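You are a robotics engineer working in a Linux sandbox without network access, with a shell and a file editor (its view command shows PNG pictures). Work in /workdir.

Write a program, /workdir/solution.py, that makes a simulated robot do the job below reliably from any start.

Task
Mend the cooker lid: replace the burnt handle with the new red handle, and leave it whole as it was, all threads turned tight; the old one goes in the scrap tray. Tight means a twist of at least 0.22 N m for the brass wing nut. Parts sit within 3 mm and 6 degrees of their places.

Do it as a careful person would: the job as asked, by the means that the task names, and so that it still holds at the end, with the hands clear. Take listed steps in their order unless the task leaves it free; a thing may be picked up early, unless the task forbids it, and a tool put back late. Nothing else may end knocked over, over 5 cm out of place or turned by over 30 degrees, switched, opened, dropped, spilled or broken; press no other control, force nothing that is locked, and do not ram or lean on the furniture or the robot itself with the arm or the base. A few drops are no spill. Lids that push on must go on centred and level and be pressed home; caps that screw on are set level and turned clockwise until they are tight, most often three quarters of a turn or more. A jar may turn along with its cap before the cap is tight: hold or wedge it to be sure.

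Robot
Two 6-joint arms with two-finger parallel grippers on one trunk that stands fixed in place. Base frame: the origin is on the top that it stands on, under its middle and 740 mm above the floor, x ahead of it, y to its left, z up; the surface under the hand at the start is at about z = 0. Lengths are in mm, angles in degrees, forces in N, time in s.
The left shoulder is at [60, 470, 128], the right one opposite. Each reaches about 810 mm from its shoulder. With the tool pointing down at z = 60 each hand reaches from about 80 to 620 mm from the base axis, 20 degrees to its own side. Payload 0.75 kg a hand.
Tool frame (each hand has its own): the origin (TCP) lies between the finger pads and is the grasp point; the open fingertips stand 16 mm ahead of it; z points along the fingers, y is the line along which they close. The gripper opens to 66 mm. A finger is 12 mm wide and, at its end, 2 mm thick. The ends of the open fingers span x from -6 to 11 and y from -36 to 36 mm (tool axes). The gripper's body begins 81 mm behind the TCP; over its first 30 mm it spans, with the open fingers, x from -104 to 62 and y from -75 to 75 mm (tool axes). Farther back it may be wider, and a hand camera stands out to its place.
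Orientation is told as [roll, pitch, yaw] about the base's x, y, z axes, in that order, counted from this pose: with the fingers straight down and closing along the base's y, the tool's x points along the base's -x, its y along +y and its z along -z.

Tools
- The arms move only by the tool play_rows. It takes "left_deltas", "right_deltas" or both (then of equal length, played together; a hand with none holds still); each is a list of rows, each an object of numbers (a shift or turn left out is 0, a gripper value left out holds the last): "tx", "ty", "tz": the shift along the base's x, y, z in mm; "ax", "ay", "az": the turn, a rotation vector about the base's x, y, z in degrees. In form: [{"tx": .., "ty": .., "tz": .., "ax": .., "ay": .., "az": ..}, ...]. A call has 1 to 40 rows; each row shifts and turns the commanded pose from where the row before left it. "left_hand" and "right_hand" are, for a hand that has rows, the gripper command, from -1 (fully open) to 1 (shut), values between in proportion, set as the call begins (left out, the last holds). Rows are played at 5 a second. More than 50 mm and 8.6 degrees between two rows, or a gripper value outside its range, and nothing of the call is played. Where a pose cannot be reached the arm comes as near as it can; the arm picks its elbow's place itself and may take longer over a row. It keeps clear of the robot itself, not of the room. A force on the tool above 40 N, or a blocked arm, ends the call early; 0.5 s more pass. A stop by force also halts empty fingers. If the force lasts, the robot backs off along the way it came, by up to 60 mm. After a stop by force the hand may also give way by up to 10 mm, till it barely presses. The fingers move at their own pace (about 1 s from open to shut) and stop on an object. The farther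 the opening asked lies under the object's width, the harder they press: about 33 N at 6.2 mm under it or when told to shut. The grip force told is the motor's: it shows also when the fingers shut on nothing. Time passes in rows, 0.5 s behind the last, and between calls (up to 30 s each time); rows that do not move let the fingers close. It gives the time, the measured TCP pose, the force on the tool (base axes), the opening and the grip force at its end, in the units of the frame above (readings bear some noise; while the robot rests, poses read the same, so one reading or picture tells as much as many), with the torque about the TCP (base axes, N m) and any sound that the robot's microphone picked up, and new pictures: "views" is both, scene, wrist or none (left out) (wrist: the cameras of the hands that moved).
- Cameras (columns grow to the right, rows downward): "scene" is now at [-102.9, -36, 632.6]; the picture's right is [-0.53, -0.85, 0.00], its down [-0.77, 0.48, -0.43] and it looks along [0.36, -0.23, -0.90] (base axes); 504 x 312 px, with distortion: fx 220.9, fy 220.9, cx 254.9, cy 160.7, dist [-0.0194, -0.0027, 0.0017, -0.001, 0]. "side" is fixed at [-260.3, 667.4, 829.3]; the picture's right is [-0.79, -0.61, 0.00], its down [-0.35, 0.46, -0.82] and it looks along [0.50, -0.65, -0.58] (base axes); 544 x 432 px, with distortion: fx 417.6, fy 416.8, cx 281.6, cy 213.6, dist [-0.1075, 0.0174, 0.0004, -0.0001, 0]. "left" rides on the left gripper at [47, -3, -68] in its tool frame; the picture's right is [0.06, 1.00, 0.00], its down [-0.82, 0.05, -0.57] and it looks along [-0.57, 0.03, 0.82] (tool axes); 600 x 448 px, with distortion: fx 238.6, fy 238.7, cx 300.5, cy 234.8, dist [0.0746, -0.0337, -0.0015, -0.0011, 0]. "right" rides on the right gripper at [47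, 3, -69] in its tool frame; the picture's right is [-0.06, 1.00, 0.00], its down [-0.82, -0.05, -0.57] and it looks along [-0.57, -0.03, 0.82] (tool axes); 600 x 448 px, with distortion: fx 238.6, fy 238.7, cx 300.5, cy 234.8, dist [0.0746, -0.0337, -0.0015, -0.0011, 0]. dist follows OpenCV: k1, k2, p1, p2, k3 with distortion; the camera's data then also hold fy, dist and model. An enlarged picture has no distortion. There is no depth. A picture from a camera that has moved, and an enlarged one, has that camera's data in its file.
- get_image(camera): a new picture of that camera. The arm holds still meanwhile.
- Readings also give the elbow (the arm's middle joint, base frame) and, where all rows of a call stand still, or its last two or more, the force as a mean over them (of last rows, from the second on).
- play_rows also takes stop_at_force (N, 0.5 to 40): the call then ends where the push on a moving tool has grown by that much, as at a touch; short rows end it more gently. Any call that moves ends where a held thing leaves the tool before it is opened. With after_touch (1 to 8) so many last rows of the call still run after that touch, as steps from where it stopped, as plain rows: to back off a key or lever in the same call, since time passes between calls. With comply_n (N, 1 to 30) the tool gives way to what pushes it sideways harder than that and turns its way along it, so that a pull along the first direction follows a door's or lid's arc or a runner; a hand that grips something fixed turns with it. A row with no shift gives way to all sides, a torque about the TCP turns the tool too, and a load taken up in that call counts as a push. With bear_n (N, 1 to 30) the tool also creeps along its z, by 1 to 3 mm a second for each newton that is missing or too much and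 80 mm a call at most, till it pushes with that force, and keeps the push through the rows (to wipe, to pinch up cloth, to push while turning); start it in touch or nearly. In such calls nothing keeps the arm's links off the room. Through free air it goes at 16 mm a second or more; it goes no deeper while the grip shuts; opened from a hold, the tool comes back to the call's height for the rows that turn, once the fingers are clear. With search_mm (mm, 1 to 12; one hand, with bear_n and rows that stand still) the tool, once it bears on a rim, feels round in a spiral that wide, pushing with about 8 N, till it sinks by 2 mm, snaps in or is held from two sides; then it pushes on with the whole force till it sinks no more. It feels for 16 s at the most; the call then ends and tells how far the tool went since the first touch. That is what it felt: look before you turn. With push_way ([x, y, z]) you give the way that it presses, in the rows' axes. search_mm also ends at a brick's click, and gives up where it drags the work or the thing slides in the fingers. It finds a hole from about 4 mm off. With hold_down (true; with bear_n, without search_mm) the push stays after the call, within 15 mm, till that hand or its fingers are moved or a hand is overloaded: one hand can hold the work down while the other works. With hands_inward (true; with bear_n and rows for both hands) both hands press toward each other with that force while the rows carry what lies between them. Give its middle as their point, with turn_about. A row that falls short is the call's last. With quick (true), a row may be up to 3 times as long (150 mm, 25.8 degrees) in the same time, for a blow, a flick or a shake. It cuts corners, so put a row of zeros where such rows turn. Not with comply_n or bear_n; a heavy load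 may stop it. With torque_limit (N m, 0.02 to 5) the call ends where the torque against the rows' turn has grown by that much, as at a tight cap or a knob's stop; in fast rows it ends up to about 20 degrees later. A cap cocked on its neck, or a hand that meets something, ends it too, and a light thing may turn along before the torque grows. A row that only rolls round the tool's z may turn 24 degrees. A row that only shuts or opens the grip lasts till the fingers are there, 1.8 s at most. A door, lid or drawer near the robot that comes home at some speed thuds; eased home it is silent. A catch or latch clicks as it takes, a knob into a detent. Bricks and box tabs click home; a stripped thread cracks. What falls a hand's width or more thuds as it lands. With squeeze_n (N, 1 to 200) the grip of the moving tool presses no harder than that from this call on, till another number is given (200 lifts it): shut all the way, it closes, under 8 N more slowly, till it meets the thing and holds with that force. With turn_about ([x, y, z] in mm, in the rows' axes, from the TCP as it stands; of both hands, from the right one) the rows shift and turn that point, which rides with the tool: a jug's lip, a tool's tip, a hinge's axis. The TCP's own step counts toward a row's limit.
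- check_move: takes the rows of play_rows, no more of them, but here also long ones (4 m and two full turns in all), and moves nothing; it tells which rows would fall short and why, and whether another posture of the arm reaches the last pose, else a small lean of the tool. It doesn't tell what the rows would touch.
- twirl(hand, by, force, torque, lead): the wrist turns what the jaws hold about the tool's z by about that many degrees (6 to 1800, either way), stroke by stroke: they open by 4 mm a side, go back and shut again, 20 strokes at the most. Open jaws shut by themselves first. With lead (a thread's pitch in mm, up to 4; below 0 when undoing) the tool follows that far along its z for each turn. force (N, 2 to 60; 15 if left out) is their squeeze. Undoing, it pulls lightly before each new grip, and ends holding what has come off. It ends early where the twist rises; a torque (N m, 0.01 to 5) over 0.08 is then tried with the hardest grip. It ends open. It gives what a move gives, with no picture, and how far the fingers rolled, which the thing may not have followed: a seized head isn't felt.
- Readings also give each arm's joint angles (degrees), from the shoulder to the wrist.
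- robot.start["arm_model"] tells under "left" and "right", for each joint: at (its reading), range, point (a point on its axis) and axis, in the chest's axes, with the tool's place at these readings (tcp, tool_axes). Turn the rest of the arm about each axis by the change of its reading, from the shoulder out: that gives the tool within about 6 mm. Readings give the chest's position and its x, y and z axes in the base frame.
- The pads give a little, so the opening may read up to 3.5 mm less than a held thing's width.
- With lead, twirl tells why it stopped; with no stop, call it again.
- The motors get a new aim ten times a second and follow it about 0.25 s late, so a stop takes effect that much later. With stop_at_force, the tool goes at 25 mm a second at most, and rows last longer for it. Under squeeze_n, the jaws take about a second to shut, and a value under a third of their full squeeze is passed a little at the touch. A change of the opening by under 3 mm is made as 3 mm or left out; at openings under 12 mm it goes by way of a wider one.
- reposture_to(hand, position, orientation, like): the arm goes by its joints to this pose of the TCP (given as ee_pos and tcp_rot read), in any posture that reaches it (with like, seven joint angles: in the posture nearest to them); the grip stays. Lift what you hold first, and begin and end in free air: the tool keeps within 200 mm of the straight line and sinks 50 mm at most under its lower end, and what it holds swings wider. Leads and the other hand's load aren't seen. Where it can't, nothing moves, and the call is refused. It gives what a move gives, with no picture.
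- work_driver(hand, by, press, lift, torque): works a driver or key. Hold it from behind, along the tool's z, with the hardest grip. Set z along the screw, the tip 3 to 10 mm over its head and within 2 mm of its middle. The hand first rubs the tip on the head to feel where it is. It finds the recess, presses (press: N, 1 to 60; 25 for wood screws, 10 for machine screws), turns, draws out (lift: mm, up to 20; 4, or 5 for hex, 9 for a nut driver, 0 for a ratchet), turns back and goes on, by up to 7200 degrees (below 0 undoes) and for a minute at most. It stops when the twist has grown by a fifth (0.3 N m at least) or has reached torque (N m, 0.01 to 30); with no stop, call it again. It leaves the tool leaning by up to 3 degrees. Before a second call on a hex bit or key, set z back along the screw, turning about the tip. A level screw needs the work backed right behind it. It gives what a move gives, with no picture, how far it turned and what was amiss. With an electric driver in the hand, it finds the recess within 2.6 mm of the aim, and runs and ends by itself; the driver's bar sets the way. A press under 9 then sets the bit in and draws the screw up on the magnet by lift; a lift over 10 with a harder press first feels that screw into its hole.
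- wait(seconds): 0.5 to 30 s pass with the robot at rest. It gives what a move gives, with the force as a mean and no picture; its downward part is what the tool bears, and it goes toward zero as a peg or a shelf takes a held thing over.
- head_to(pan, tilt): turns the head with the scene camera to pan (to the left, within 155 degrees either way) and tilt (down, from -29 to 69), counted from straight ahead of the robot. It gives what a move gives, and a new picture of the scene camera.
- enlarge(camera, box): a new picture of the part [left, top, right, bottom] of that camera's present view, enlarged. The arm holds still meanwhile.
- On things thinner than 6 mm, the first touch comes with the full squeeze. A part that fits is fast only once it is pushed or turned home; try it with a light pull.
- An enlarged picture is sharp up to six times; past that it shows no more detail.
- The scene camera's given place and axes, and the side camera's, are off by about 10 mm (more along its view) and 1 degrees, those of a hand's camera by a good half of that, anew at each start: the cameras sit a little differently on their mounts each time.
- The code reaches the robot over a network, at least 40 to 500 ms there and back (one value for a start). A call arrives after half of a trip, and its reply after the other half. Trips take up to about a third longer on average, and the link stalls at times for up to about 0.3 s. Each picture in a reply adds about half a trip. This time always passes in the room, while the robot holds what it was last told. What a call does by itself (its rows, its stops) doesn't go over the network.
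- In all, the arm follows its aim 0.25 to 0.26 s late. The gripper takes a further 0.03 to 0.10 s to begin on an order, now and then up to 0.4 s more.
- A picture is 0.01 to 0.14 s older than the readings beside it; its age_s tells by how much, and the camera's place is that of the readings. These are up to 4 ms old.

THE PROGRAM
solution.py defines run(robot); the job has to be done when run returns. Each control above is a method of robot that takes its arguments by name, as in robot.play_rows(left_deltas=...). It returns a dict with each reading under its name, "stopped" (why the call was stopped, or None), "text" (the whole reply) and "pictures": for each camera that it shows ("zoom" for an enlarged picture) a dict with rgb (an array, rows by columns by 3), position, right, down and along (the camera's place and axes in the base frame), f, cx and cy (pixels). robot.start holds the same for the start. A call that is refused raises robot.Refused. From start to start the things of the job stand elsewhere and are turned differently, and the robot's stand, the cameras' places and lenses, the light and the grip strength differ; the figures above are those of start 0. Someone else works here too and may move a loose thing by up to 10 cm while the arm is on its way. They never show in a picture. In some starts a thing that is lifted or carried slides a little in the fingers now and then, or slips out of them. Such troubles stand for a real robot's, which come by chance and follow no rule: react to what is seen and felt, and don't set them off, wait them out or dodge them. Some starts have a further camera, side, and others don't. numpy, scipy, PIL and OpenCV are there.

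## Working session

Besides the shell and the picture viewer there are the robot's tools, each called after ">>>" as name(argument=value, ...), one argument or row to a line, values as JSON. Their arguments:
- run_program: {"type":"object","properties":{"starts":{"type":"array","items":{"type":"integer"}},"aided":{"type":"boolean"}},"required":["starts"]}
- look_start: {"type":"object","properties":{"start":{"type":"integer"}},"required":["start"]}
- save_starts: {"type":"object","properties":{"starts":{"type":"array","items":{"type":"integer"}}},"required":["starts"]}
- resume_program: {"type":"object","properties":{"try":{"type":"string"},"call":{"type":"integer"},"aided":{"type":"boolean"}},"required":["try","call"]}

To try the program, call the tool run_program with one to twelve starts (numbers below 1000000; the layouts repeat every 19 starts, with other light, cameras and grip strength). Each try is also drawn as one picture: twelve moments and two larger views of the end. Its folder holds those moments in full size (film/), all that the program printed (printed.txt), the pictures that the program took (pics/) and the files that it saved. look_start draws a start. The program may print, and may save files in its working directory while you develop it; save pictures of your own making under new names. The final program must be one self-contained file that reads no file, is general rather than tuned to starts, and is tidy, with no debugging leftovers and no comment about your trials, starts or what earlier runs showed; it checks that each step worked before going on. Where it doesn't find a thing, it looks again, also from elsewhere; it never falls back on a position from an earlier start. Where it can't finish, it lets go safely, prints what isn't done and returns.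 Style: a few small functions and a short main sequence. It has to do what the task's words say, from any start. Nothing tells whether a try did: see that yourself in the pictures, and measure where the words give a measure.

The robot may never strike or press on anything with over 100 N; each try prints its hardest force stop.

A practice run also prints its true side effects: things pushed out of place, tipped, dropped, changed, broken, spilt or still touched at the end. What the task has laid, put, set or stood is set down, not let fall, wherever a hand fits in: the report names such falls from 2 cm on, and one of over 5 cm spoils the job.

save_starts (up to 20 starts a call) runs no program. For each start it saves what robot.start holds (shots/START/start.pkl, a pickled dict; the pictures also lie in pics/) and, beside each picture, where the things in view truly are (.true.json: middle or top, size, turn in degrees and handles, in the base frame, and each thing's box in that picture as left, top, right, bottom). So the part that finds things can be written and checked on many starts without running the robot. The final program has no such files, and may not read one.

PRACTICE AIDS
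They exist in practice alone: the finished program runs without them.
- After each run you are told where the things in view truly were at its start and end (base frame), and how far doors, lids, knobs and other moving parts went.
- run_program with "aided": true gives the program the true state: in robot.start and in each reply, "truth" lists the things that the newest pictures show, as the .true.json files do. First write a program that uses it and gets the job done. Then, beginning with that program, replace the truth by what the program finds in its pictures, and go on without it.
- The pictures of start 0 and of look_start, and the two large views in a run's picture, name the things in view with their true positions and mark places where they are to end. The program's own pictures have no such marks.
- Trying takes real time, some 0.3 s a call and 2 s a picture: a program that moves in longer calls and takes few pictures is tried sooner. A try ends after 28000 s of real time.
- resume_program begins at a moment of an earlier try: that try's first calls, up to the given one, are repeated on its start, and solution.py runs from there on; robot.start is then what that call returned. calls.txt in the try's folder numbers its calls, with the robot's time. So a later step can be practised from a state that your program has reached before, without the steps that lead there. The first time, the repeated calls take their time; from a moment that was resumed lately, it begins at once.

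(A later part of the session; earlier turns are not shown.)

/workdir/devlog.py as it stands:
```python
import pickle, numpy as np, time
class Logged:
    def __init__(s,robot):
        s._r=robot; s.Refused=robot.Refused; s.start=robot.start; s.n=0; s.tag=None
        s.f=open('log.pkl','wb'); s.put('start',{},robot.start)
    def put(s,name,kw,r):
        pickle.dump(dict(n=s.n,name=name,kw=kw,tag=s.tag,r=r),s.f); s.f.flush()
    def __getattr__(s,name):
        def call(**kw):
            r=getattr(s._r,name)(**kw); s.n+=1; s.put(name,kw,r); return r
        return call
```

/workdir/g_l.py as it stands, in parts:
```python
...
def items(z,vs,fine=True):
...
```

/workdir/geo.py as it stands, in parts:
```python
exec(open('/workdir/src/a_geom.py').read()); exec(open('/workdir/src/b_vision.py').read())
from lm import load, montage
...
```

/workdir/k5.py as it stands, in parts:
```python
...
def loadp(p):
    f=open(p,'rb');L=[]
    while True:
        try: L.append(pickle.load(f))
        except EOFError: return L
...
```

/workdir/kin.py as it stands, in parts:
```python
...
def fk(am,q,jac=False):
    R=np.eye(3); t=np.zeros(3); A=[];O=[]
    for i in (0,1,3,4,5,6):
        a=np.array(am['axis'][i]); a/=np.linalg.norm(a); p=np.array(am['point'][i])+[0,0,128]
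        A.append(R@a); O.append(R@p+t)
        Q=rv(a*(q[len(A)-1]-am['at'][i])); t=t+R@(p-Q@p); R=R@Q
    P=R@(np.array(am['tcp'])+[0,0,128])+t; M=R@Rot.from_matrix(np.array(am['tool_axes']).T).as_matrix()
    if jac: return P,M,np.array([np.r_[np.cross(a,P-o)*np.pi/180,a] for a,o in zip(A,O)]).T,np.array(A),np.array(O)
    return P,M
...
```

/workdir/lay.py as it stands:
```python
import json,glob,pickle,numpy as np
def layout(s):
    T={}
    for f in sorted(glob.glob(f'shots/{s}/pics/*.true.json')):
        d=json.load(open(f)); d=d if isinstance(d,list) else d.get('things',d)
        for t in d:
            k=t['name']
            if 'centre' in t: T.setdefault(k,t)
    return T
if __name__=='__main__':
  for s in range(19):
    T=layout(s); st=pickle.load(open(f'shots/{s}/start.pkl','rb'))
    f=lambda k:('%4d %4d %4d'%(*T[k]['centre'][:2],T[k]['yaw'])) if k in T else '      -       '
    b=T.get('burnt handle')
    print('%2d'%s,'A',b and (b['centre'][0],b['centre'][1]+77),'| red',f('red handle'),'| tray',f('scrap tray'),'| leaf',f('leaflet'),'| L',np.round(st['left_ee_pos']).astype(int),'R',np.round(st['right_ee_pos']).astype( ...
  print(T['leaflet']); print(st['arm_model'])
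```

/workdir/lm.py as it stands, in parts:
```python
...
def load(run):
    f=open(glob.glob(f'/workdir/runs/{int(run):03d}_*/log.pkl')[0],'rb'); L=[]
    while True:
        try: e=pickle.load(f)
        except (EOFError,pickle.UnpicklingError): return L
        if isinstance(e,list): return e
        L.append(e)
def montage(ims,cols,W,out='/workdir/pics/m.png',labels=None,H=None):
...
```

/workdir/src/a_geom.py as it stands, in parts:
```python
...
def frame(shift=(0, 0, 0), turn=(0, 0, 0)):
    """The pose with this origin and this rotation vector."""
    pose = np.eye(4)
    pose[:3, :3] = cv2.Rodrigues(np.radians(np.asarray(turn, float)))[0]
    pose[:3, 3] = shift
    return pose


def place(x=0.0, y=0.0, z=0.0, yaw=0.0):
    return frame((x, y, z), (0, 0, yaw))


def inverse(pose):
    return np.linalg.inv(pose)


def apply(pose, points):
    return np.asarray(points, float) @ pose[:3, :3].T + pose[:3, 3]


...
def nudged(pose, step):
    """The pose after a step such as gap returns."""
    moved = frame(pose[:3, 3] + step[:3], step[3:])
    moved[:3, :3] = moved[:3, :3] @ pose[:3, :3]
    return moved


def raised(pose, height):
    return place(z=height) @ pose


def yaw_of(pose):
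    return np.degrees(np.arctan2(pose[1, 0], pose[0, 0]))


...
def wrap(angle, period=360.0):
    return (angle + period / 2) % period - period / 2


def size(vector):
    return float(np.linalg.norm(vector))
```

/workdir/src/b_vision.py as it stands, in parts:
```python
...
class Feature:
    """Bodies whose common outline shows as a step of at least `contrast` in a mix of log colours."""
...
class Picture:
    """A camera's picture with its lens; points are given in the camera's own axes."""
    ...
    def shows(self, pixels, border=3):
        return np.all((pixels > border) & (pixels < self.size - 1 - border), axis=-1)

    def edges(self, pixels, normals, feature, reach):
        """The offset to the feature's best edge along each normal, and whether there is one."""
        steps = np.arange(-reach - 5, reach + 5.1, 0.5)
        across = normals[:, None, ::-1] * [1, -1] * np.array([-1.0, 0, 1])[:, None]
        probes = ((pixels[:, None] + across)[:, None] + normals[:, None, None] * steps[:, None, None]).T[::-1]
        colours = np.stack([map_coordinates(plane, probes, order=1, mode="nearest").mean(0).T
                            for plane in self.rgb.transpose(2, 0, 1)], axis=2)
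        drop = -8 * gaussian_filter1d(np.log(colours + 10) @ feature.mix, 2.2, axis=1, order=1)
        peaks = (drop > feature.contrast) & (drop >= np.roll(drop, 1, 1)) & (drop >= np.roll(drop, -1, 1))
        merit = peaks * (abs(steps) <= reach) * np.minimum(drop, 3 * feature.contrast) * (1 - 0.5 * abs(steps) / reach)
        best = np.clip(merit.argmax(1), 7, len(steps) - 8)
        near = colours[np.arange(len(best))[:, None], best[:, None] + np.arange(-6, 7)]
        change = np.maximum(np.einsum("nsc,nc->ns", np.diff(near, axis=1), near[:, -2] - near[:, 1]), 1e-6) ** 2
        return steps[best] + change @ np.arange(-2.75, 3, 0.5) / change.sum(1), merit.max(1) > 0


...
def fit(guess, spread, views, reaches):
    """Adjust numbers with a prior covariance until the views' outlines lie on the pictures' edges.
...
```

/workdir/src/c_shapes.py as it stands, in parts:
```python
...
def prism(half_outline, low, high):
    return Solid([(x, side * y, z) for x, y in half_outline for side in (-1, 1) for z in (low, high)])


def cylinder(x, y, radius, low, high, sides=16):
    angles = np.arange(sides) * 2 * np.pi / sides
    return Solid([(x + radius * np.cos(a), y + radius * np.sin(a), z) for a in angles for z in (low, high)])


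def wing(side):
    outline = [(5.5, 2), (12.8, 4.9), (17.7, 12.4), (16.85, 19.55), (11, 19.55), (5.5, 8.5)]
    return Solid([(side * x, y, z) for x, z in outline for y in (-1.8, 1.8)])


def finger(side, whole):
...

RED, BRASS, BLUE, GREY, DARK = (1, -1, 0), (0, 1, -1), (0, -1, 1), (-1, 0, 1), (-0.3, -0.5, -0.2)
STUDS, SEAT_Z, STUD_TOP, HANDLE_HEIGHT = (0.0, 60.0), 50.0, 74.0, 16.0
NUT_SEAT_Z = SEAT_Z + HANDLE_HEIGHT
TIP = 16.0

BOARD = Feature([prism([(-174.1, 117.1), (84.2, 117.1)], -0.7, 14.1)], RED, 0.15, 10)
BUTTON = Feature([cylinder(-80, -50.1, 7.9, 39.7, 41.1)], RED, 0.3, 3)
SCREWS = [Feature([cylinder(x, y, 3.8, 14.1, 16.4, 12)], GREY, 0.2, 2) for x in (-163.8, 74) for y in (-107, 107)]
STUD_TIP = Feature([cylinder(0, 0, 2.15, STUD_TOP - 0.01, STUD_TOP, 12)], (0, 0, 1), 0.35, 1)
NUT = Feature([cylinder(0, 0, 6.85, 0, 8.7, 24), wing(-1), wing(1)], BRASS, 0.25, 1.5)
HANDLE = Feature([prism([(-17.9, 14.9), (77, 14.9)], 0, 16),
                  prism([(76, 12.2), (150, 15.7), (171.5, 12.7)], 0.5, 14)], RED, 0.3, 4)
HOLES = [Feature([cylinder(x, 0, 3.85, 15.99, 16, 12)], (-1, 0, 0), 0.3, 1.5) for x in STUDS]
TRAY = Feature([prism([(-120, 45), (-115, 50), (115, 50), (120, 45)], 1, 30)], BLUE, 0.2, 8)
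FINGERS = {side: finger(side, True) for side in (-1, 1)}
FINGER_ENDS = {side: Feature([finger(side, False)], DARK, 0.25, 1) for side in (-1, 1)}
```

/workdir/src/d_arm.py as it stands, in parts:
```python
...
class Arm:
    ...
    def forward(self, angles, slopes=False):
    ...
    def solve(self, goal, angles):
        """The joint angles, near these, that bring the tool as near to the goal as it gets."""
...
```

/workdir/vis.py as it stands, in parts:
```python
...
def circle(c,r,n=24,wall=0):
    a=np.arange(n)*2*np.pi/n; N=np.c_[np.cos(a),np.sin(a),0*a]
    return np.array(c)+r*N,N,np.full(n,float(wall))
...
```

```bash
cd /workdir && cat > k8.py <<'E'
from k5 import *
for d in sorted(glob.glob('runs/015_*')):
    D=pickle.load(open(d+'/id.pkl','rb')); st=loadp(d+'/log.pkl')[0]['r']
    class R: start=st
    for side in('right','left'):
        a=Arm(R,side); S=[x for x in D if x[0]==side]; print(d,side,[x[-1] for x in S if x[-1]])
        aim,q0,q=[np.array([x[i] for x in S]) for i in(1,2,3)]; PJ=[a.forward(x,True) for x in q]
        reach=np.array([np.hypot(P[0,3]-60,abs(P[1,3])-470)-450 for P,J in PJ])/100
        for j in range(6):
            dq=(q-q0)[:,j]; use=(abs(dq)>0.5)|(j==3); sg=np.clip(dq/0.3,-1,1)
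            g=np.array([[J[3:,j]@np.cross(P[:3,i],[0,0,-1]) for i in(0,1)] for P,J in PJ])*(j<5)
            X=np.c_[np.ones(len(q)),reach,sg,sg*reach,g][use]; Y=(aim-q)[use,j]
            c=np.linalg.solve(X.T@X+1e-3*np.eye(6),X.T@Y); print('   j',j,use.sum(),c,'rms %.2f'%np.std(Y-X@c))
E
python3 k8.py
```

```text
runs/015_start1 right []
   j 0 44 [ 0.06  0.04  0.19 -0.    0.    0.  ] rms 0.13
   j 1 39 [-1.22 -0.3   1.18  0.22  0.02 -0.15] rms 0.15
   j 2 55 [-0.61 -0.08  0.54  0.02  0.01  0.27] rms 0.23
   j 3 69 [ 0.07 -0.04 -0.11 -0.02  0.04 -0.09] rms 0.07
   j 4 56 [ 0.12 -0.02  0.32  0.01  0.01 -0.21] rms 0.18
   j 5 56 [-0.3  -0.04  0.27  0.01  0.    0.  ] rms 0.20
runs/015_start1 left []
   j 0 49 [0.04 0.03 0.14 0.   0.   0.  ] rms 0.14
   j 1 43 [-1.06 -0.29  1.15  0.21  0.08 -0.04] rms 0.19
   j 2 56 [-0.96 -0.25  0.61  0.08 -0.06  0.19] rms 0.27
   j 3 69 [ 0.05  0.01 -0.16 -0.    0.06 -0.01] rms 0.06
   j 4 55 [ 0.38  0.2   0.29  0.05  0.09 -0.09] rms 0.23
   j 5 63 [0.19 0.08 0.28 0.03 0.   0.  ] rms 0.21
runs/015_start3 right []
   j 0 46 [ 0.18 -0.01  0.17 -0.01  0.    0.  ] rms 0.12
   j 1 40 [-1.28 -0.3   1.19  0.22  0.02 -0.16] rms 0.20
   j 2 55 [-0.56 -0.11  0.5   0.02  0.1   0.15] rms 0.30
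   j 3 69 [-0.03  0.01 -0.09 -0.01  0.01 -0.09] rms 0.06
   j 4 58 [ 0.15  0.02  0.26 -0.01 -0.07 -0.11] rms 0.23
   j 5 59 [-0.13 -0.11  0.29  0.01  0.    0.  ] rms 0.19
runs/015_start3 left []
   j 0 48 [ 0.02  0.    0.17 -0.02  0.    0.  ] rms 0.15
   j 1 43 [-1.39 -0.37  1.13  0.18  0.02  0.18] rms 0.15
   j 2 58 [-0.41 -0.08  0.4   0.02 -0.04 -0.25] rms 0.24
   j 3 69 [-0.03  0.   -0.09  0.01  0.07  0.12] rms 0.07
   j 4 57 [0.1  0.09 0.26 0.03 0.02 0.23] rms 0.23
   j 5 63 [-0.04 -0.01  0.31  0.03  0.    0.  ] rms 0.22
runs/015_start7 right []
   j 0 45 [ 0.04 -0.02  0.17  0.01  0.    0.  ] rms 0.13
   j 1 42 [-1.12 -0.32  1.19  0.25 -0.09 -0.18] rms 0.26
   j 2 54 [-0.71 -0.1   0.55  0.06  0.22  0.36] rms 0.49
   j 3 69 [ 0.03  0.04 -0.07 -0.   -0.16 -0.15] rms 0.08
   j 4 58 [ 0.22  0.05  0.27  0.02 -0.23 -0.29] rms 0.34
   j 5 58 [-0.32 -0.15  0.26 -0.    0.    0.  ] rms 0.19
runs/015_start7 left []
   j 0 46 [-0.   -0.03  0.18  0.01  0.    0.  ] rms 0.20
   j 1 41 [-1.43 -0.38  1.12  0.21 -0.01  0.22] rms 0.21
   j 2 60 [-0.3  -0.03  0.42 -0.01  0.02 -0.33] rms 0.41
   j 3 69 [ 0.03  0.   -0.08  0.03  0.08  0.15] rms 0.08
   j 4 58 [0.09 0.08 0.17 0.01 0.02 0.32] rms 0.29
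   j 5 63 [0.16 0.07 0.28 0.07 0.   0.  ] rms 0.24
```

```bash
cd /workdir && python3 - <<'E'
from lm import *
L=load(12)
for n in ('get_image','enlarge','wait'):
    e=[e for e in L if e['name']==n][0]; print(n,list(e['r']),[list(p) for p in e['r'].get('pictures',{}).values()])
print([e['r']['text'] for e in L if e['name']=='get_image'][0][:600])
exec(open('xhead.py').read())
L=load(8)
ims=[];
for e in L:
    for c,p in e['r'].get('pictures',{}).items():
        if c=='right': ims.append((e['n'],p))
print([(n,np.round(p['position'])) for n,p in ims])
montage([p['rgb'] for n,p in ims[2:8]],3,600,labels=[n for n,p in ims[2:8]])
E
```

```text
get_image ['stopped', 'text', 'taken', 'truth', 'pictures'] [['position', 'right', 'down', 'along', 'f', 'cx', 'cy', 'fy', 'dist', 'model', 'age_s', 'rgb']]
enlarge ['stopped', 'text', '5.11 times; it has an f, cx and cy of its own', 'truth', 'pictures'] [['position', 'right', 'down', 'along', 'f', 'cx', 'cy', 'age_s', 'rgb']]
wait ['stopped', 'text', 'time', 'left_ee_pos', 'left_tcp_rot', 'left_wrist_force', 'left_mean force', 'left_torque', 'left_gripper_width', 'left_grasp_force', 'left_joint angles', 'left_elbow', 'right_ee_pos', 'right_tcp_rot', 'right_wrist_force', 'right_mean force', 'right_torque', 'right_gripper_width', 'right_grasp_force', 'right_joint angles', 'right_elbow', 'chest position', 'chest axes', 'head pan, tilt', 'truth', 'pictures'] []
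taken
[(0, array([ 239., -395.,  419.])), (1, array([ 239., -395.,  419.])), (9, array([ 242., -108.,  289.])), (14, array([ 246., -177.,  194.])), (20, array([ 199., -129.,  173.])), (26, array([ 198., -128.,  161.])), (32, array([ 212., -162.,  172.])), (38, array([ 244., -176.,  176.])), (44, array([ 279., -165.,  176.])), (50, array([ 293., -131.,  176.])), (56, array([ 245., -176.,  175.])), (62, array([ 199., -128.,  173.])), (68, array([246., -83., 174.])), (74, array([ 199., -128.,  174.]))]
```

View /workdir/pics/m.png

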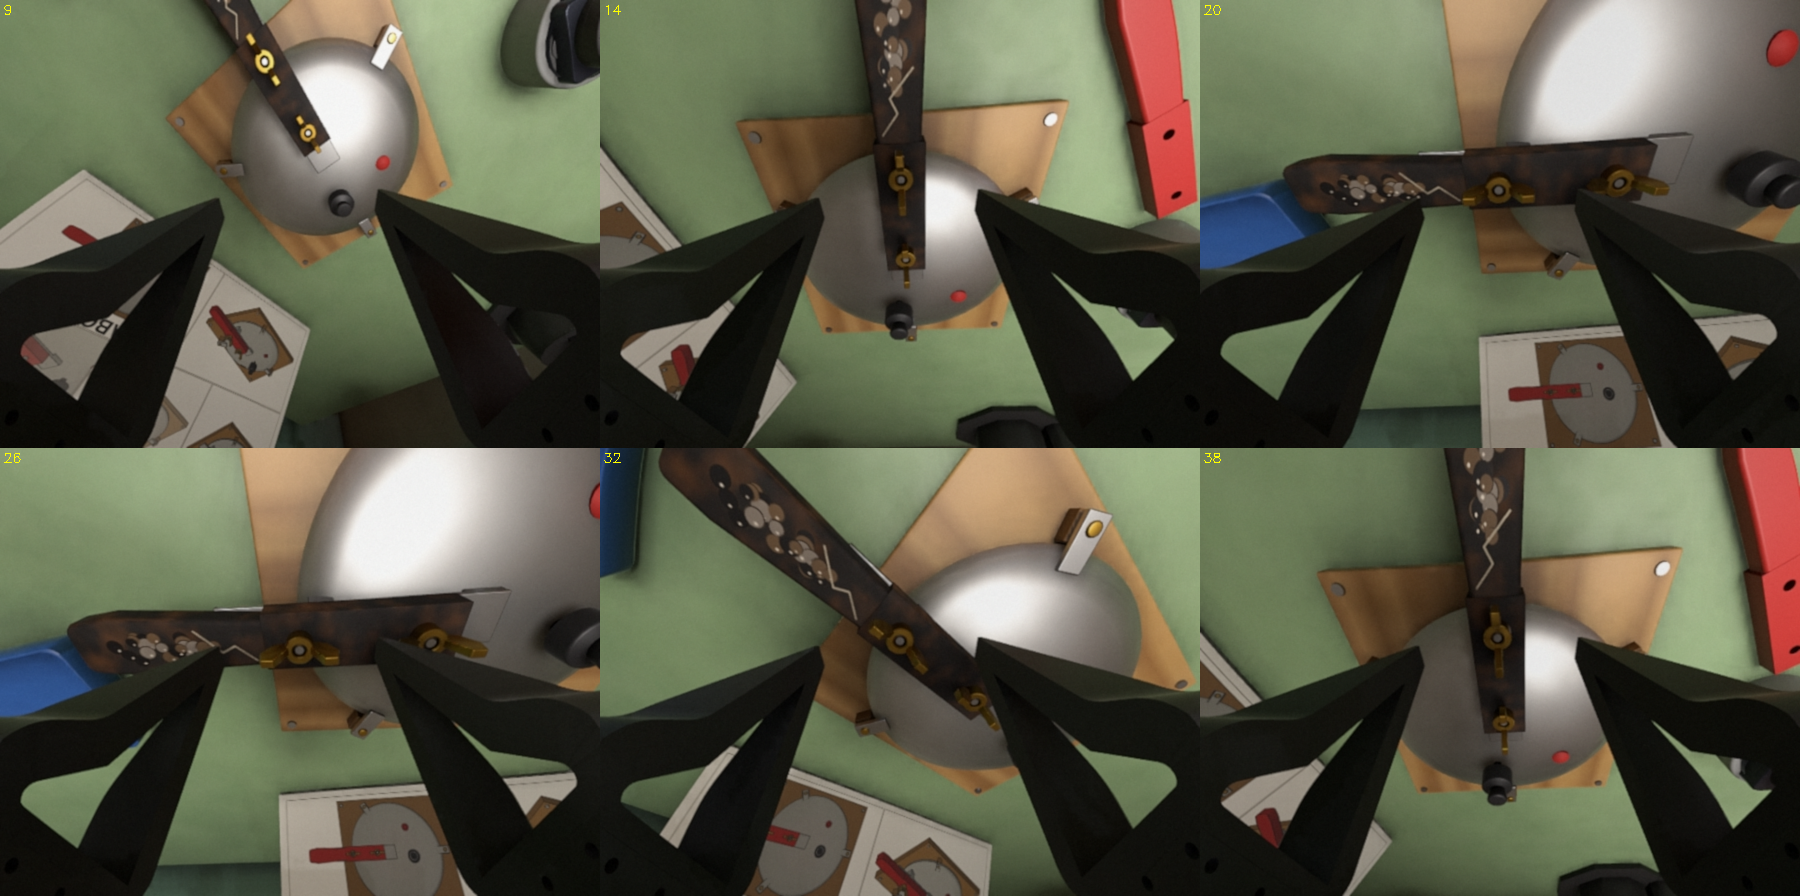

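```bash
cd /workdir && cp -r src src_old && cat > src/d_arm.py <<'E'
# ---------------------------------------------------------------- the arms

DOWN, TCP = frame(turn=(0, 180, 0)), np.eye(4)
TRAVEL_Z = 135.0


class Trouble(Exception):
    """A step that could not be done."""


class Arm:
    """One arm. It makes up for its joints' friction and learns from its camera where its hand truly is.

    Goals are true poses, of the tool or of the frame `held` that rides with it.
    """

    JOINTS = [0, 1, 3, 4, 5, 6]

    def __init__(self, robot, side):
        self.robot, self.side = robot, side
        model, chest = robot.start["arm_model"][side], np.array(robot.start["chest position"])
        self.points = np.array(model["point"])[self.JOINTS] + chest
        self.axes = np.array(model["axis"])[self.JOINTS]
        self.axes /= np.linalg.norm(self.axes, axis=1)[:, None]
        self.zero, self.limits = np.array(model["at"])[self.JOINTS], np.array(model["range"])[self.JOINTS]
        self.tool = frame(chest + model["tcp"])
        self.tool[:3, :3] = Rotation.from_matrix(np.transpose(model["tool_axes"])).as_matrix()
        self.clockwise = -np.sign(self.axes[5, 2])
        self.note(robot.start)
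        self.view = Picture(robot.start["pictures"][side])
        self.eye = self.mount = inverse(self.forward(self.angles)[0]) @ self.view.pose
        self.errors, self.spread = np.zeros(9), np.diag([2.0] * 6 + [10.0] * 3) ** 2
        self.aim, self.learned = self.angles.copy(), np.zeros((2, 6))

    def forward(self, angles, held=TCP):
        """The pose at these joint angles, and how it changes with each of them."""
        pose, lines = np.eye(4), []
        for point, axis, angle in zip(self.points, self.axes, angles - self.zero):
            lines.append((apply(pose, point), pose[:3, :3] @ axis))
            turn = frame(turn=axis * angle)
            turn[:3, 3] = point - turn[:3, :3] @ point
            pose = pose @ turn
        pose = pose @ self.tool @ held
        points, axes = np.swapaxes(lines, 0, 1)
        return pose, np.c_[np.radians(np.cross(axes, pose[:3, 3] - points)), axes].T

    def solve(self, goal, angles, held=TCP, free=1.0, weights=np.ones(6)):
        """The joint angles, near these, at which the free joints come nearest to a pose."""
        for _ in range(40):
            pose, slopes = self.forward(angles, held)
            slopes = slopes * free * weights[:, None]
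            step = np.linalg.solve(slopes.T @ slopes + 0.01 * np.eye(6), slopes.T @ (gap(pose, goal) * weights))
            angles = angles + step * min(1, 20 / max(abs(step).max(), 1e-9))
            if abs(step).max() < 0.002:
                break
        return angles

    def note(self, reply):
        self.reply, side = reply, self.side
        read = frame(reply[f"{side}_ee_pos"])
        read[:3, :3] = Rotation.from_euler("xyz", reply[f"{side}_tcp_rot"], degrees=True).as_matrix()
        self.angles = self.solve(read @ DOWN, np.array(reply[f"{side}_joint angles"])[self.JOINTS])
        self.width = reply[f"{side}_gripper_width"]

    def pose(self, held=TCP, errors=None):
        errors = self.errors if errors is None else errors
        return frame(errors[6:]) @ self.forward(self.angles + errors[:6], held)[0]

    def angles_for(self, goal, held=TCP):
        """The joint angles for a goal, with the elbow up and the last joint within half a turn."""
        goal, away = frame(-self.errors[6:]) @ goal, (goal @ inverse(held))[:3, 3] - self.points[0]
        angles = np.array([np.degrees(np.arctan2(away[1], away[0])) * self.axes[0, 2], 0, 90, 0, 90, 0])
        angles[5] = -self.clockwise * gap(self.forward(angles, held)[0], goal)[5]
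        angles = self.solve(goal, angles, held) - self.errors[:6]
        angles[5] = wrap(angles[5])
        return angles

    def reach(self, pose):
        return size((pose[:3, 3] - self.points[0])[:2])

    def lead(self, angles, way):
        """How far the aims must lie from the joints to move each this way (-1 or 1) or to hold it (0)."""
        far = (self.reach(self.forward(angles)[0]) - 450) / 100
        sag = np.array([0, -1.25 - 0.32 * far, -0.55, 0, 0.15, 0])
        friction = np.array([0.17, 1.16 + 0.21 * far, 0.5, 0.05, 0.27, 0.28])
        return sag + way * friction + ((1 - way) * self.learned[0] + (1 + way) * self.learned[1]) / 2

    def play(self, aims, **options):
        """Send rows that take the commanded pose through these joint aims."""
        poses = [self.forward(aim)[0] for aim in [self.aim] + list(aims)]
        rows = []
        for step in map(gap, poses, poses[1:]):
            roll = size(step[:5]) < 0.01
            count = int(max(size(step[:3]) / 48, size(step[3:]) / (23.5 if roll else 8.4))) + 1
            rows += [dict(zip(("tx", "ty", "tz", "ax", "ay", "az"), (step / count).tolist()))] * count
        self.aim = aims[-1]
        for first in range(0, len(rows), 40):
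            self.note(self.robot.play_rows(**{f"{self.side}_deltas": rows[first:first + 40]}, **options))
            if self.reply["stopped"]:
                debug("stopped", self.reply["stopped"])  #D
                self.aim = self.angles.copy()
                break

    def drive(self, angles, pace=30.0, learn=True, **options):
        """Take the joints straight to these angles, at about `pace` mm a row."""
        step = angles - self.angles
        way = np.sign(step) * (abs(step) > 0.03)
        count = int(size(abs(self.forward(angles)[1][:3] * step).sum(1)) / 1.4 / pace + abs(step[5]) / 8.2) + 1
        path = np.linspace(self.angles, angles, count + 1)[1:]
        self.play([point + self.lead(point, way) for point in path], **options)
        self.spread[:6, :6] += np.diag(0.015 * np.minimum(abs(step), 30)) ** 2
        if learn and not self.reply["stopped"]:
            surprise = self.aim - self.angles - self.lead(self.angles, way)
            self.learned = np.clip(self.learned + 0.7 * surprise * [way < 0, way > 0], -0.8, 0.8)

    def move(self, goal, held=TCP, **options):
        self.drive(self.angles_for(goal, held), **options)

    def ease(self, goal, held=TCP, rise=True, **options):
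        """A step of a few mm by the wrist and, if it is to rise or sink, the shoulder; the tool leans a little."""
        angles = self.solve(frame(-self.errors[6:]) @ goal, self.angles + self.errors[:6], held,
                            np.array([0, rise, 0, 1, 1, 1]), np.array([1, 1, rise, 0.1, 0.1, 3]))
        self.drive(angles - self.errors[:6], **options)

    def settle(self, goal, held=TCP, sideways=0.6, upright=1.2):
        for _ in range(8):
            miss = gap(self.pose(held), goal)
            if size(miss[:2]) > 5 or abs(miss[2]) > 12 or size(miss[3:5]) > 2:
                self.move(goal, held)
            elif size(miss[:2]) > sideways or abs(miss[2]) > upright or abs(miss[5]) > sideways:
                self.ease(goal, held, abs(miss[2]) > upright)
            else:
                break
        debug("settled", _, gap(self.pose(held), goal))  #D

    def spin(self, angle, pace=23.0, **options):
        """Turn the last joint alone, clockwise from above."""
        step = np.array([0, 0, 0, 0, 0, angle * self.clockwise])
        self.play(np.linspace(self.aim, self.aim + step, int(abs(angle) / pace) + 2)[1:], **options)

    def grip(self, width):
        """Open to a width, or shut on 0; the joints are relieved of side loads meanwhile."""
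        aim = self.angles + self.lead(self.angles, 0)
        self.play([aim] * (2 if width else 5), **{f"{self.side}_hand": 1 - width / 33})

    def travel(self, goal, held=TCP):
        """Go up, across and down to a goal."""
        for pose in (self.pose(), goal @ inverse(held)):
            self.move(raised(pose, max(0.0, TRAVEL_Z - pose[2, 3])))
        self.move(goal, held)

    def park(self):
        """Go to the arm's own side, where its commanded pose is set anew."""
        if self.pose()[2, 3] < TRAVEL_Z:
            self.drive(self.solve(raised(self.forward(self.angles)[0], TRAVEL_Z - self.pose()[2, 3]), self.angles))
        spot = [300.0, np.sign(self.points[0, 1]) * 520.0, 230.0]
        self.aim = self.solve(frame(spot) @ DOWN, np.array([0.0, 0, 90, 0, 90, 0]))
        self.note(self.robot.reposture_to(hand=self.side, position=spot, orientation=[0, 0, 0],
                                          like=np.insert(self.aim, 2, 0).tolist()))

    def shoot(self, point=None, span=60.0):
        """A picture from the hand's camera, placed truly: its whole view, or a span in mm round a point."""
        if point is None:
            picture = self.view = Picture(self.robot.get_image(camera=self.side)["pictures"][self.side])
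        else:
            box = self.view.box(apply(inverse(self.pose(self.eye)), point), span)
            picture = Picture(self.robot.enlarge(camera=self.side, box=box)["pictures"]["zoom"])
        self.angles = self.solve(picture.pose, self.angles, self.mount)
        picture.pose = self.pose(self.eye)
        return picture

    def fingers(self):
        return [(FINGERS[side], inverse(self.eye) @ place(y=side * self.width / 2)) for side in (-1, 1)]

    def calibrate(self):
        """Find the camera's place on the hand from the fingers' outlines at two openings."""
        shots = []
        for width in (24, 66):
            self.grip(width)
            self.note(self.robot.wait(seconds=0.6))
            shots.append((self.shoot(apply(self.pose(), (3, 0, 4)), 100), self.width))

        def views(step):
            back = inverse(nudged(self.mount, step))
            return [(picture, FINGER_ENDS[side], back @ place(y=side * width / 2), ())
                    for picture, width in shots for side in (-1, 1)]

        step, _, hits = fit(np.zeros(6), np.diag([6.0] * 3 + [0.6] * 3) ** 2, views, (8, 8, 5, 3, 1.5, 0.8, 0.5))
        debug("calibrated", self.side, step, hits.tolist())  #D
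        self.eye = nudged(self.mount, step)
        return share(hits) > 0.6

    def look(self, pictures, things, loose=(), reaches=(4, 2, 1, 0.7), carried=()):
        """Fit the arm's errors, and the numbers of loose things with the given spreads, to pictures.

        things(numbers) lists (feature, pose in the room); carried lists (feature, pose in the hand).
        Returns those numbers and the hits for each feature.
        """
        hiding = self.fingers() + [(solid, inverse(self.eye) @ at) for item, at in carried for solid in item.solids]

        def views(numbers):
            back = inverse(self.pose(self.eye, numbers[:9]))
            return [(picture, feature, back @ pose, hiding)
                    for feature, pose in things(numbers[9:]) for picture in pictures]

        spread = np.diag(np.r_[[0.15] * 6, [0.7] * 3, loose]) ** 2
        spread[:9, :9] += self.spread
        numbers, spread, hits = fit(np.r_[self.errors, np.zeros(len(loose))], spread, views, reaches)
        self.errors, self.spread = numbers[:9], spread[:9, :9]
        return numbers[9:], hits.reshape(-1, len(pictures), 2).sum(1)


E
python3 - <<'E'
import re
p='/workdir/src/b_vision.py'; s=open(p).read()
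s=s.replace('''    def edges(self, pixels''','''    def box(self, point, span):
        """The part of the picture that shows a span in mm round a point."""
        half = np.clip(span / 2 * self.focal[0] / max(point[2], 1.0) / self.size[0], 0.085, 0.49) * self.size
        middle = np.clip(self.pixels(point[None])[0], half, self.size - half)
        return np.r_[middle - half, middle + half].round().astype(int).tolist()

    def edges(self, pixels''')
s=s.rstrip()+'''


def share(hits):
    return np.sum(hits[..., 0]) / max(np.sum(hits[..., 1]), 5)


'''
open(p,'w').write(s)
p='/workdir/src/c_shapes.py'; s=open(p).read()
s=s[:s.index('RED, BRASS')]+'''RED, BRASS, BLUE, GREY, DARK = (1, -1, 0), (0, 1, -1), (0, -1, 1), (-1, 0, 1), (-0.3, -0.5, -0.2)
STUDS, SEAT_Z, STUD_TOP, BOARD_TOP, TRAY_FLOOR = (0.0, 60.0), 50.0, 74.0, 14.1, 4.0
NUT_SEAT_Z, NUT_FREE_Z = 66.0, 72.2

BOARD = Feature([prism([(-174.1, 117.1), (84.2, 117.1)], -0.7, BOARD_TOP)], RED, 0.15, 10)
BUTTON = Feature([cylinder(-80, -50.1, 7.9, 39.7, 41.1)], RED, 0.3, 3)
SCREWS = [Feature([cylinder(x, y, 3.8, BOARD_TOP, 16.4, 12)], GREY, 0.2, 2) for x in (-163.8, 74) for y in (-107, 107)]
NUT = Feature([cylinder(0, 0, 6.85, 0, 8.7, 24), wing(-1), wing(1)], BRASS, 0.25, 1.5)
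BAR = [prism([(-17.9, 14.9), (77, 14.9)], 0, 16), prism([(76, 12.2), (150, 15.7), (171.5, 12.7)], 0.5, 14)]
NEW_BAR, OLD_BAR = Feature(BAR, RED, 0.3, 4), Feature(BAR, DARK, 0.25, 4)
HOLES = Feature([cylinder(x, 0, 3.85, 15.99, 16, 12) for x in STUDS], (-1, 0, 0), 0.3, 1.5)
TRAY = Feature([prism([(-120, 45), (-115, 50), (115, 50), (120, 45)], 1, 30)], BLUE, 0.2, 8)
FINGERS = {side: finger(side, True) for side in (-1, 1)}
FINGER_ENDS = {side: Feature([finger(side, False)], DARK, 0.25, 1) for side in (-1, 1)}

THINGS = {"lid": [BOARD, BUTTON], "red handle": [NEW_BAR, HOLES], "burnt handle": [OLD_BAR],
          "tray": [TRAY], "wing nut": [NUT]}

'''
open(p,'w').write(s)
E
cat > src/e_find.py <<'E'
# ---------------------------------------------------------------- finding things

HEAD_VIEWS = ((-10, 60), (-35, 55), (15, 55), (-10, 45))
LYING = (8.0, 8.0, 0.01, 0.01, 0.01, 6.0)


def guesses(picture, feature, base, near, radius):
    """Poses at height `base` whose footprint is filled with the feature's colour, best first."""
    corners = np.vstack([solid.corners for solid in feature.solids])
    low, high = corners.min(0), corners.max(0)
    middle, half = (low + high) / 2, (high - low) / 2
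    cell = np.clip(half[1] / 5, 1.5, 4.0)
    ticks = np.arange(-radius - half[0] - 30, radius + half[0] + 30, cell)
    xs, ys = np.meshgrid(near[0] + ticks, near[1] + ticks)
    seen = apply(inverse(picture.pose), np.c_[xs.ravel(), ys.ravel(), np.full(xs.size, base + middle[2])])
    pixels = picture.pixels(seen).astype(np.float32).reshape(*xs.shape, 2)
    shown = picture.shows(pixels) & (seen[:, 2] > 20).reshape(xs.shape)
    if not shown.any():
        return []
    colour = cv2.remap((np.log(picture.rgb + 10) @ feature.mix).astype(np.float32), pixels, None, cv2.INTER_LINEAR)
    filled = np.float32(shown & (colour - np.median(colour[shown]) > 2 * feature.contrast))
    offsets = np.arange(-int((size(half) + 20) / cell), int((size(half) + 20) / cell) + 1) * cell
    offsets = np.stack(np.meshgrid(offsets, offsets), -1)
    yaws, scores = np.arange(0, 180, 5), []
    for yaw in yaws:
        outside = (abs(offsets @ place(yaw=yaw)[:2, :2]) - half[:2]).max(-1)
        inner, outer = (outside > -20) & (outside <= 0), (outside > 3) & (outside < 18)
        scores.append(cv2.filter2D(filled, -1, inner / inner.sum() - outer / outer.sum()))
    best, found = np.max(scores, 0), []
    while len(found) < 3 and best.max() > 0.3:
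        at = np.unravel_index(best.argmax(), best.shape)
        found.append(place(xs[at], ys[at], base, yaws[np.argmax([score[at] for score in scores])]) @ place(-middle[0]))
        best[np.hypot(xs - xs[at], ys - ys[at]) < half[0]] = 0
    return found


def middle_of(feature):
    corners = np.vstack([solid.corners for solid in feature.solids])
    return (corners.min(0) + corners.max(0)) / 2


def confirm(picture, features, guess, hiding=()):
    """How well a lying thing fits the picture near a guess, whichever way round, and its pose."""
    back, pivot, results = inverse(picture.pose), frame(middle_of(features[0])), []
    for yaw in range(0, 360, 90):
        start = guess @ pivot @ place(yaw=yaw)

        def views(step):
            return [(picture, feature, back @ nudged(start, step) @ inverse(pivot), hiding) for feature in features]

        step, _, hits = fit(np.zeros(6), np.diag([8.0, 8.0, 5.0, 1.5, 1.5, 6.0]) ** 2, views, (12, 8, 4, 2, 1))
        pose = nudged(start, step) @ inverse(pivot)
        results.append((np.mean([share(row) for row in hits]), place(*pose[:2, 3], guess[2, 3], yaw_of(pose))))
    return max(results, key=lambda result: result[0])


def survey(robot, name, base=0.0, near=(250, -80), radius=400):
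    """Find a thing with the head's camera, turning the head if need be."""
    features = THINGS[name]
    for pan, tilt in HEAD_VIEWS:
        view = Picture(robot.head_to(pan=pan, tilt=tilt)["pictures"]["scene"])
        for guess in guesses(view, features[0], base, near, radius):
            box = view.box(apply(inverse(view.pose) @ guess, middle_of(features[0])), 520 if name == "lid" else 360)
            merit, pose = confirm(Picture(robot.enlarge(camera="scene", box=box)["pictures"]["zoom"]), features, guess)
            debug("survey", name, merit, pose[:3, 3], yaw_of(pose))  #D
            if merit > 0.65:
                return pose
    raise Trouble(f"the {name} is not to be seen")


E
cat > xhead.py <<'E'
import sys,glob,pickle,os,time; sys.path.insert(0,'/workdir')
import numpy as np
np.set_printoptions(precision=2,suppress=True,linewidth=200)
ROBOT=[None]
def debug(*a):
    r=ROBOT[0]
    print('#%d'%(r.n if r else 0),*[round(float(x),2) if isinstance(x,(float,np.floating)) else x for x in a],flush=True)
for f in sorted(glob.glob('/workdir/src/[a-z]_*.py')): exec(compile(open(f).read(),f,'exec'),globals())
from devlog import Logged
def tool(point,yaw): return place(*point,yaw)@DOWN
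def truth(robot,names=('nut',)):
    r=robot.get_image(camera='scene')
    debug('truth',[(t['centre'],t['yaw'],t['tilt']) for t in r.get('truth',[]) if any(n in t['name'] for n in names) and 'centre' in t])
E
cat > t_find.py <<'E'
exec(open('/workdir/xhead.py').read())
from lay import layout
for s in range(19):
    st=pickle.load(open(f'shots/{s}/start.pkl','rb')); T=layout(s); p=Picture(st['pictures']['scene']); o='%2d'%s; t0=time.time()
    for name,key,off in(('lid','burnt handle',77),('red handle','red handle',77),('tray','scrap tray',0)):
        G=guesses(p,THINGS[name][0],0,(250,-80),400); R=[confirm(p,THINGS[name],g) for g in G]
        o+=' | '+name[:3]+' '+','.join('%.2f'%r[0] for r in R)
        if R: P=R[0][1]; o+=' err %s %.1f'%((apply(P,(off,0,0))-T[key]['centre'])[:2].round(),wrap(yaw_of(P)-T[key]['yaw'],180 if name=='tray' else 360))
    print(o,'%.1fs'%(time.time()-t0))
E
python3 t_find.py
```

```text
 0 | lid 0.99,0.22,0.15 err [ 1. 26.] 0.6 | red 0.91,0.63,0.24 err [-1. 21.] 1.1 | tra 1.00,0.33 err [ 6. 21.] 0.7 0.8s
 1 | lid 0.94,0.04,0.15 err [-0.  2.] -0.1 | red 0.50,0.21,0.00 err [2. 6.] -0.1 | tra 0.87,0.32,0.37 err [-6. 10.] -0.9 0.8s
 2 | lid 0.93 err [-8.  5.] 0.4 | red 1.00,0.04,0.08 err [-9.  2.] 0.5 | tra 1.00,0.34,0.35 err [-5.  3.] 0.6 0.8s
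 3 | lid 0.99,0.32,0.26 err [7. 8.] 0.4 | red 1.00,0.25,0.00 err [5. 7.] 0.4 | tra 1.00 err [8. 8.] 0.6 0.8s
 4 | lid 0.24,0.40,0.17 err [134. 118.] 89.6 | red 1.00,0.27,0.72 err [ 4. -1.] 0.1 | tra 0.81,0.34,0.31 err [-2. -2.] 1.3 0.9s
 5 | lid 0.96,0.26 err [ 7. -7.] 0.1 | red 1.00,0.73,0.23 err [ 4. -5.] 0.3 | tra 1.00 err [ 5. -5.] 0.6 0.7s
 6 | lid 0.98,0.34,0.37 err [ 2. 10.] 0.8 | red 0.90,0.62,0.21 err [1. 7.] 0.3 | tra 1.00,0.32,0.29 err [7. 5.] 0.4 0.8s
 7 | lid 0.98,0.15,0.25 err [ 23. -14.] -1.0 | red 0.75,0.21,0.00 err [ 15. -15.] -1.7 | tra 1.00 err [ 22. -22.] -1.1 0.8s
 8 | lid 0.98,0.21,0.34 err [6. 4.] -0.4 | red 0.74,0.08,0.12 err [3. 0.] 0.2 | tra 1.00 err [13. -2.] -0.7 0.8s
 9 | lid 0.99 err [0. 0.] 1.0 | red 1.00,0.74,0.22 err [ 2. -7.] 1.2 | tra 1.00 err [ 9. -4.] 0.4 0.7s
10 | lid 0.99,0.29,0.14 err [-5. -7.] 0.4 | red 0.91,0.22,0.22 err [-4. -7.] 0.9 | tra 1.00 err [-1. -8.] 1.2 0.7s
11 | lid 0.98,0.29 err [ 1. 20.] 1.2 | red 1.00,0.13,0.21 err [ 3. 14.] 1.6 | tra 1.00 err [ 8. 19.] 1.8 0.7s
12 | lid 0.98,0.00,0.38 err [-8.  0.] 0.6 | red 0.61,0.35,0.24 err [-10.  -5.] 0.4 | tra 0.95 err [-2. -5.] 0.4 0.7s
13 | lid 0.87 err [-9.  2.] 0.2 | red 1.00,0.73,0.32 err [-12.   0.] 0.3 | tra 1.00 err [-10.  -0.] 0.4 0.7s
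14 | lid 0.84,0.27,0.29 err [5. 3.] 0.1 | red 1.00,0.08,0.00 err [0. 1.] -0.5 | tra 0.95 err [6. 0.] -0.1 0.8s
15 | lid 0.94,0.35,0.11 err [17.  5.] 0.1 | red 0.99,0.27,0.22 err [17.  5.] 0.1 | tra 0.91 err [19.  2.] 0.1 0.8s
16 | lid 0.99 err [ 3. -7.] -0.2 | red 1.00,0.73,0.24 err [ 2. -9.] -0.3 | tra 1.00 err [  6. -14.] -0.8 0.7s
17 | lid 0.99 err [  2. -15.] 0.2 | red 0.50,0.21,0.31 err [  4. -15.] 0.4 | tra 1.00 err [  6. -15.] 1.1 0.7s
18 | lid 0.29,0.97,0.52 err [-269. -732.] -89.7 | red 0.97,0.12,0.10 err [ 7. 22.] 0.5 | tra 0.90,0.31 err [ 8. 25.] 0.9 0.8s
```

```bash
cd /workdir && cat > t2.py <<'E'
exec(open('/workdir/xhead.py').read())
from lm import montage
def draw(p,feats,pose,im,col,k=3):
    for f in feats:
        pts,_=f.rim((inverse(pose)@p.pose)[:3,3])
        for x in p.pixels(apply(inverse(p.pose)@pose,pts)): cv2.circle(im,(int(x[0]*k+k/2),int(x[1]*k+k/2)),1,col,-1)
ims=[]
for s,name in((4,'lid'),(18,'lid'),(5,'red handle')):
    st=pickle.load(open(f'shots/{s}/start.pkl','rb')); p=Picture(st['pictures']['scene'])
    im=cv2.resize(st['pictures']['scene']['rgb'],None,fx=2,fy=2,interpolation=cv2.INTER_CUBIC)
    for g in guesses(p,THINGS[name][0],0,(250,-80),400):
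        draw(p,THINGS[name],g,im,(255,255,0),2); draw(p,THINGS[name],confirm(p,THINGS[name],g)[1],im,(0,255,255),2)
    ims.append(im)
    if s==4:
        v=np.log(p.rgb+10)@np.array(RED); ims.append(np.uint8(np.clip((v+0.5)*200,0,255)))
montage(ims,2,900,H=560)
E
python3 t2.py
```

```text
(no output)
```

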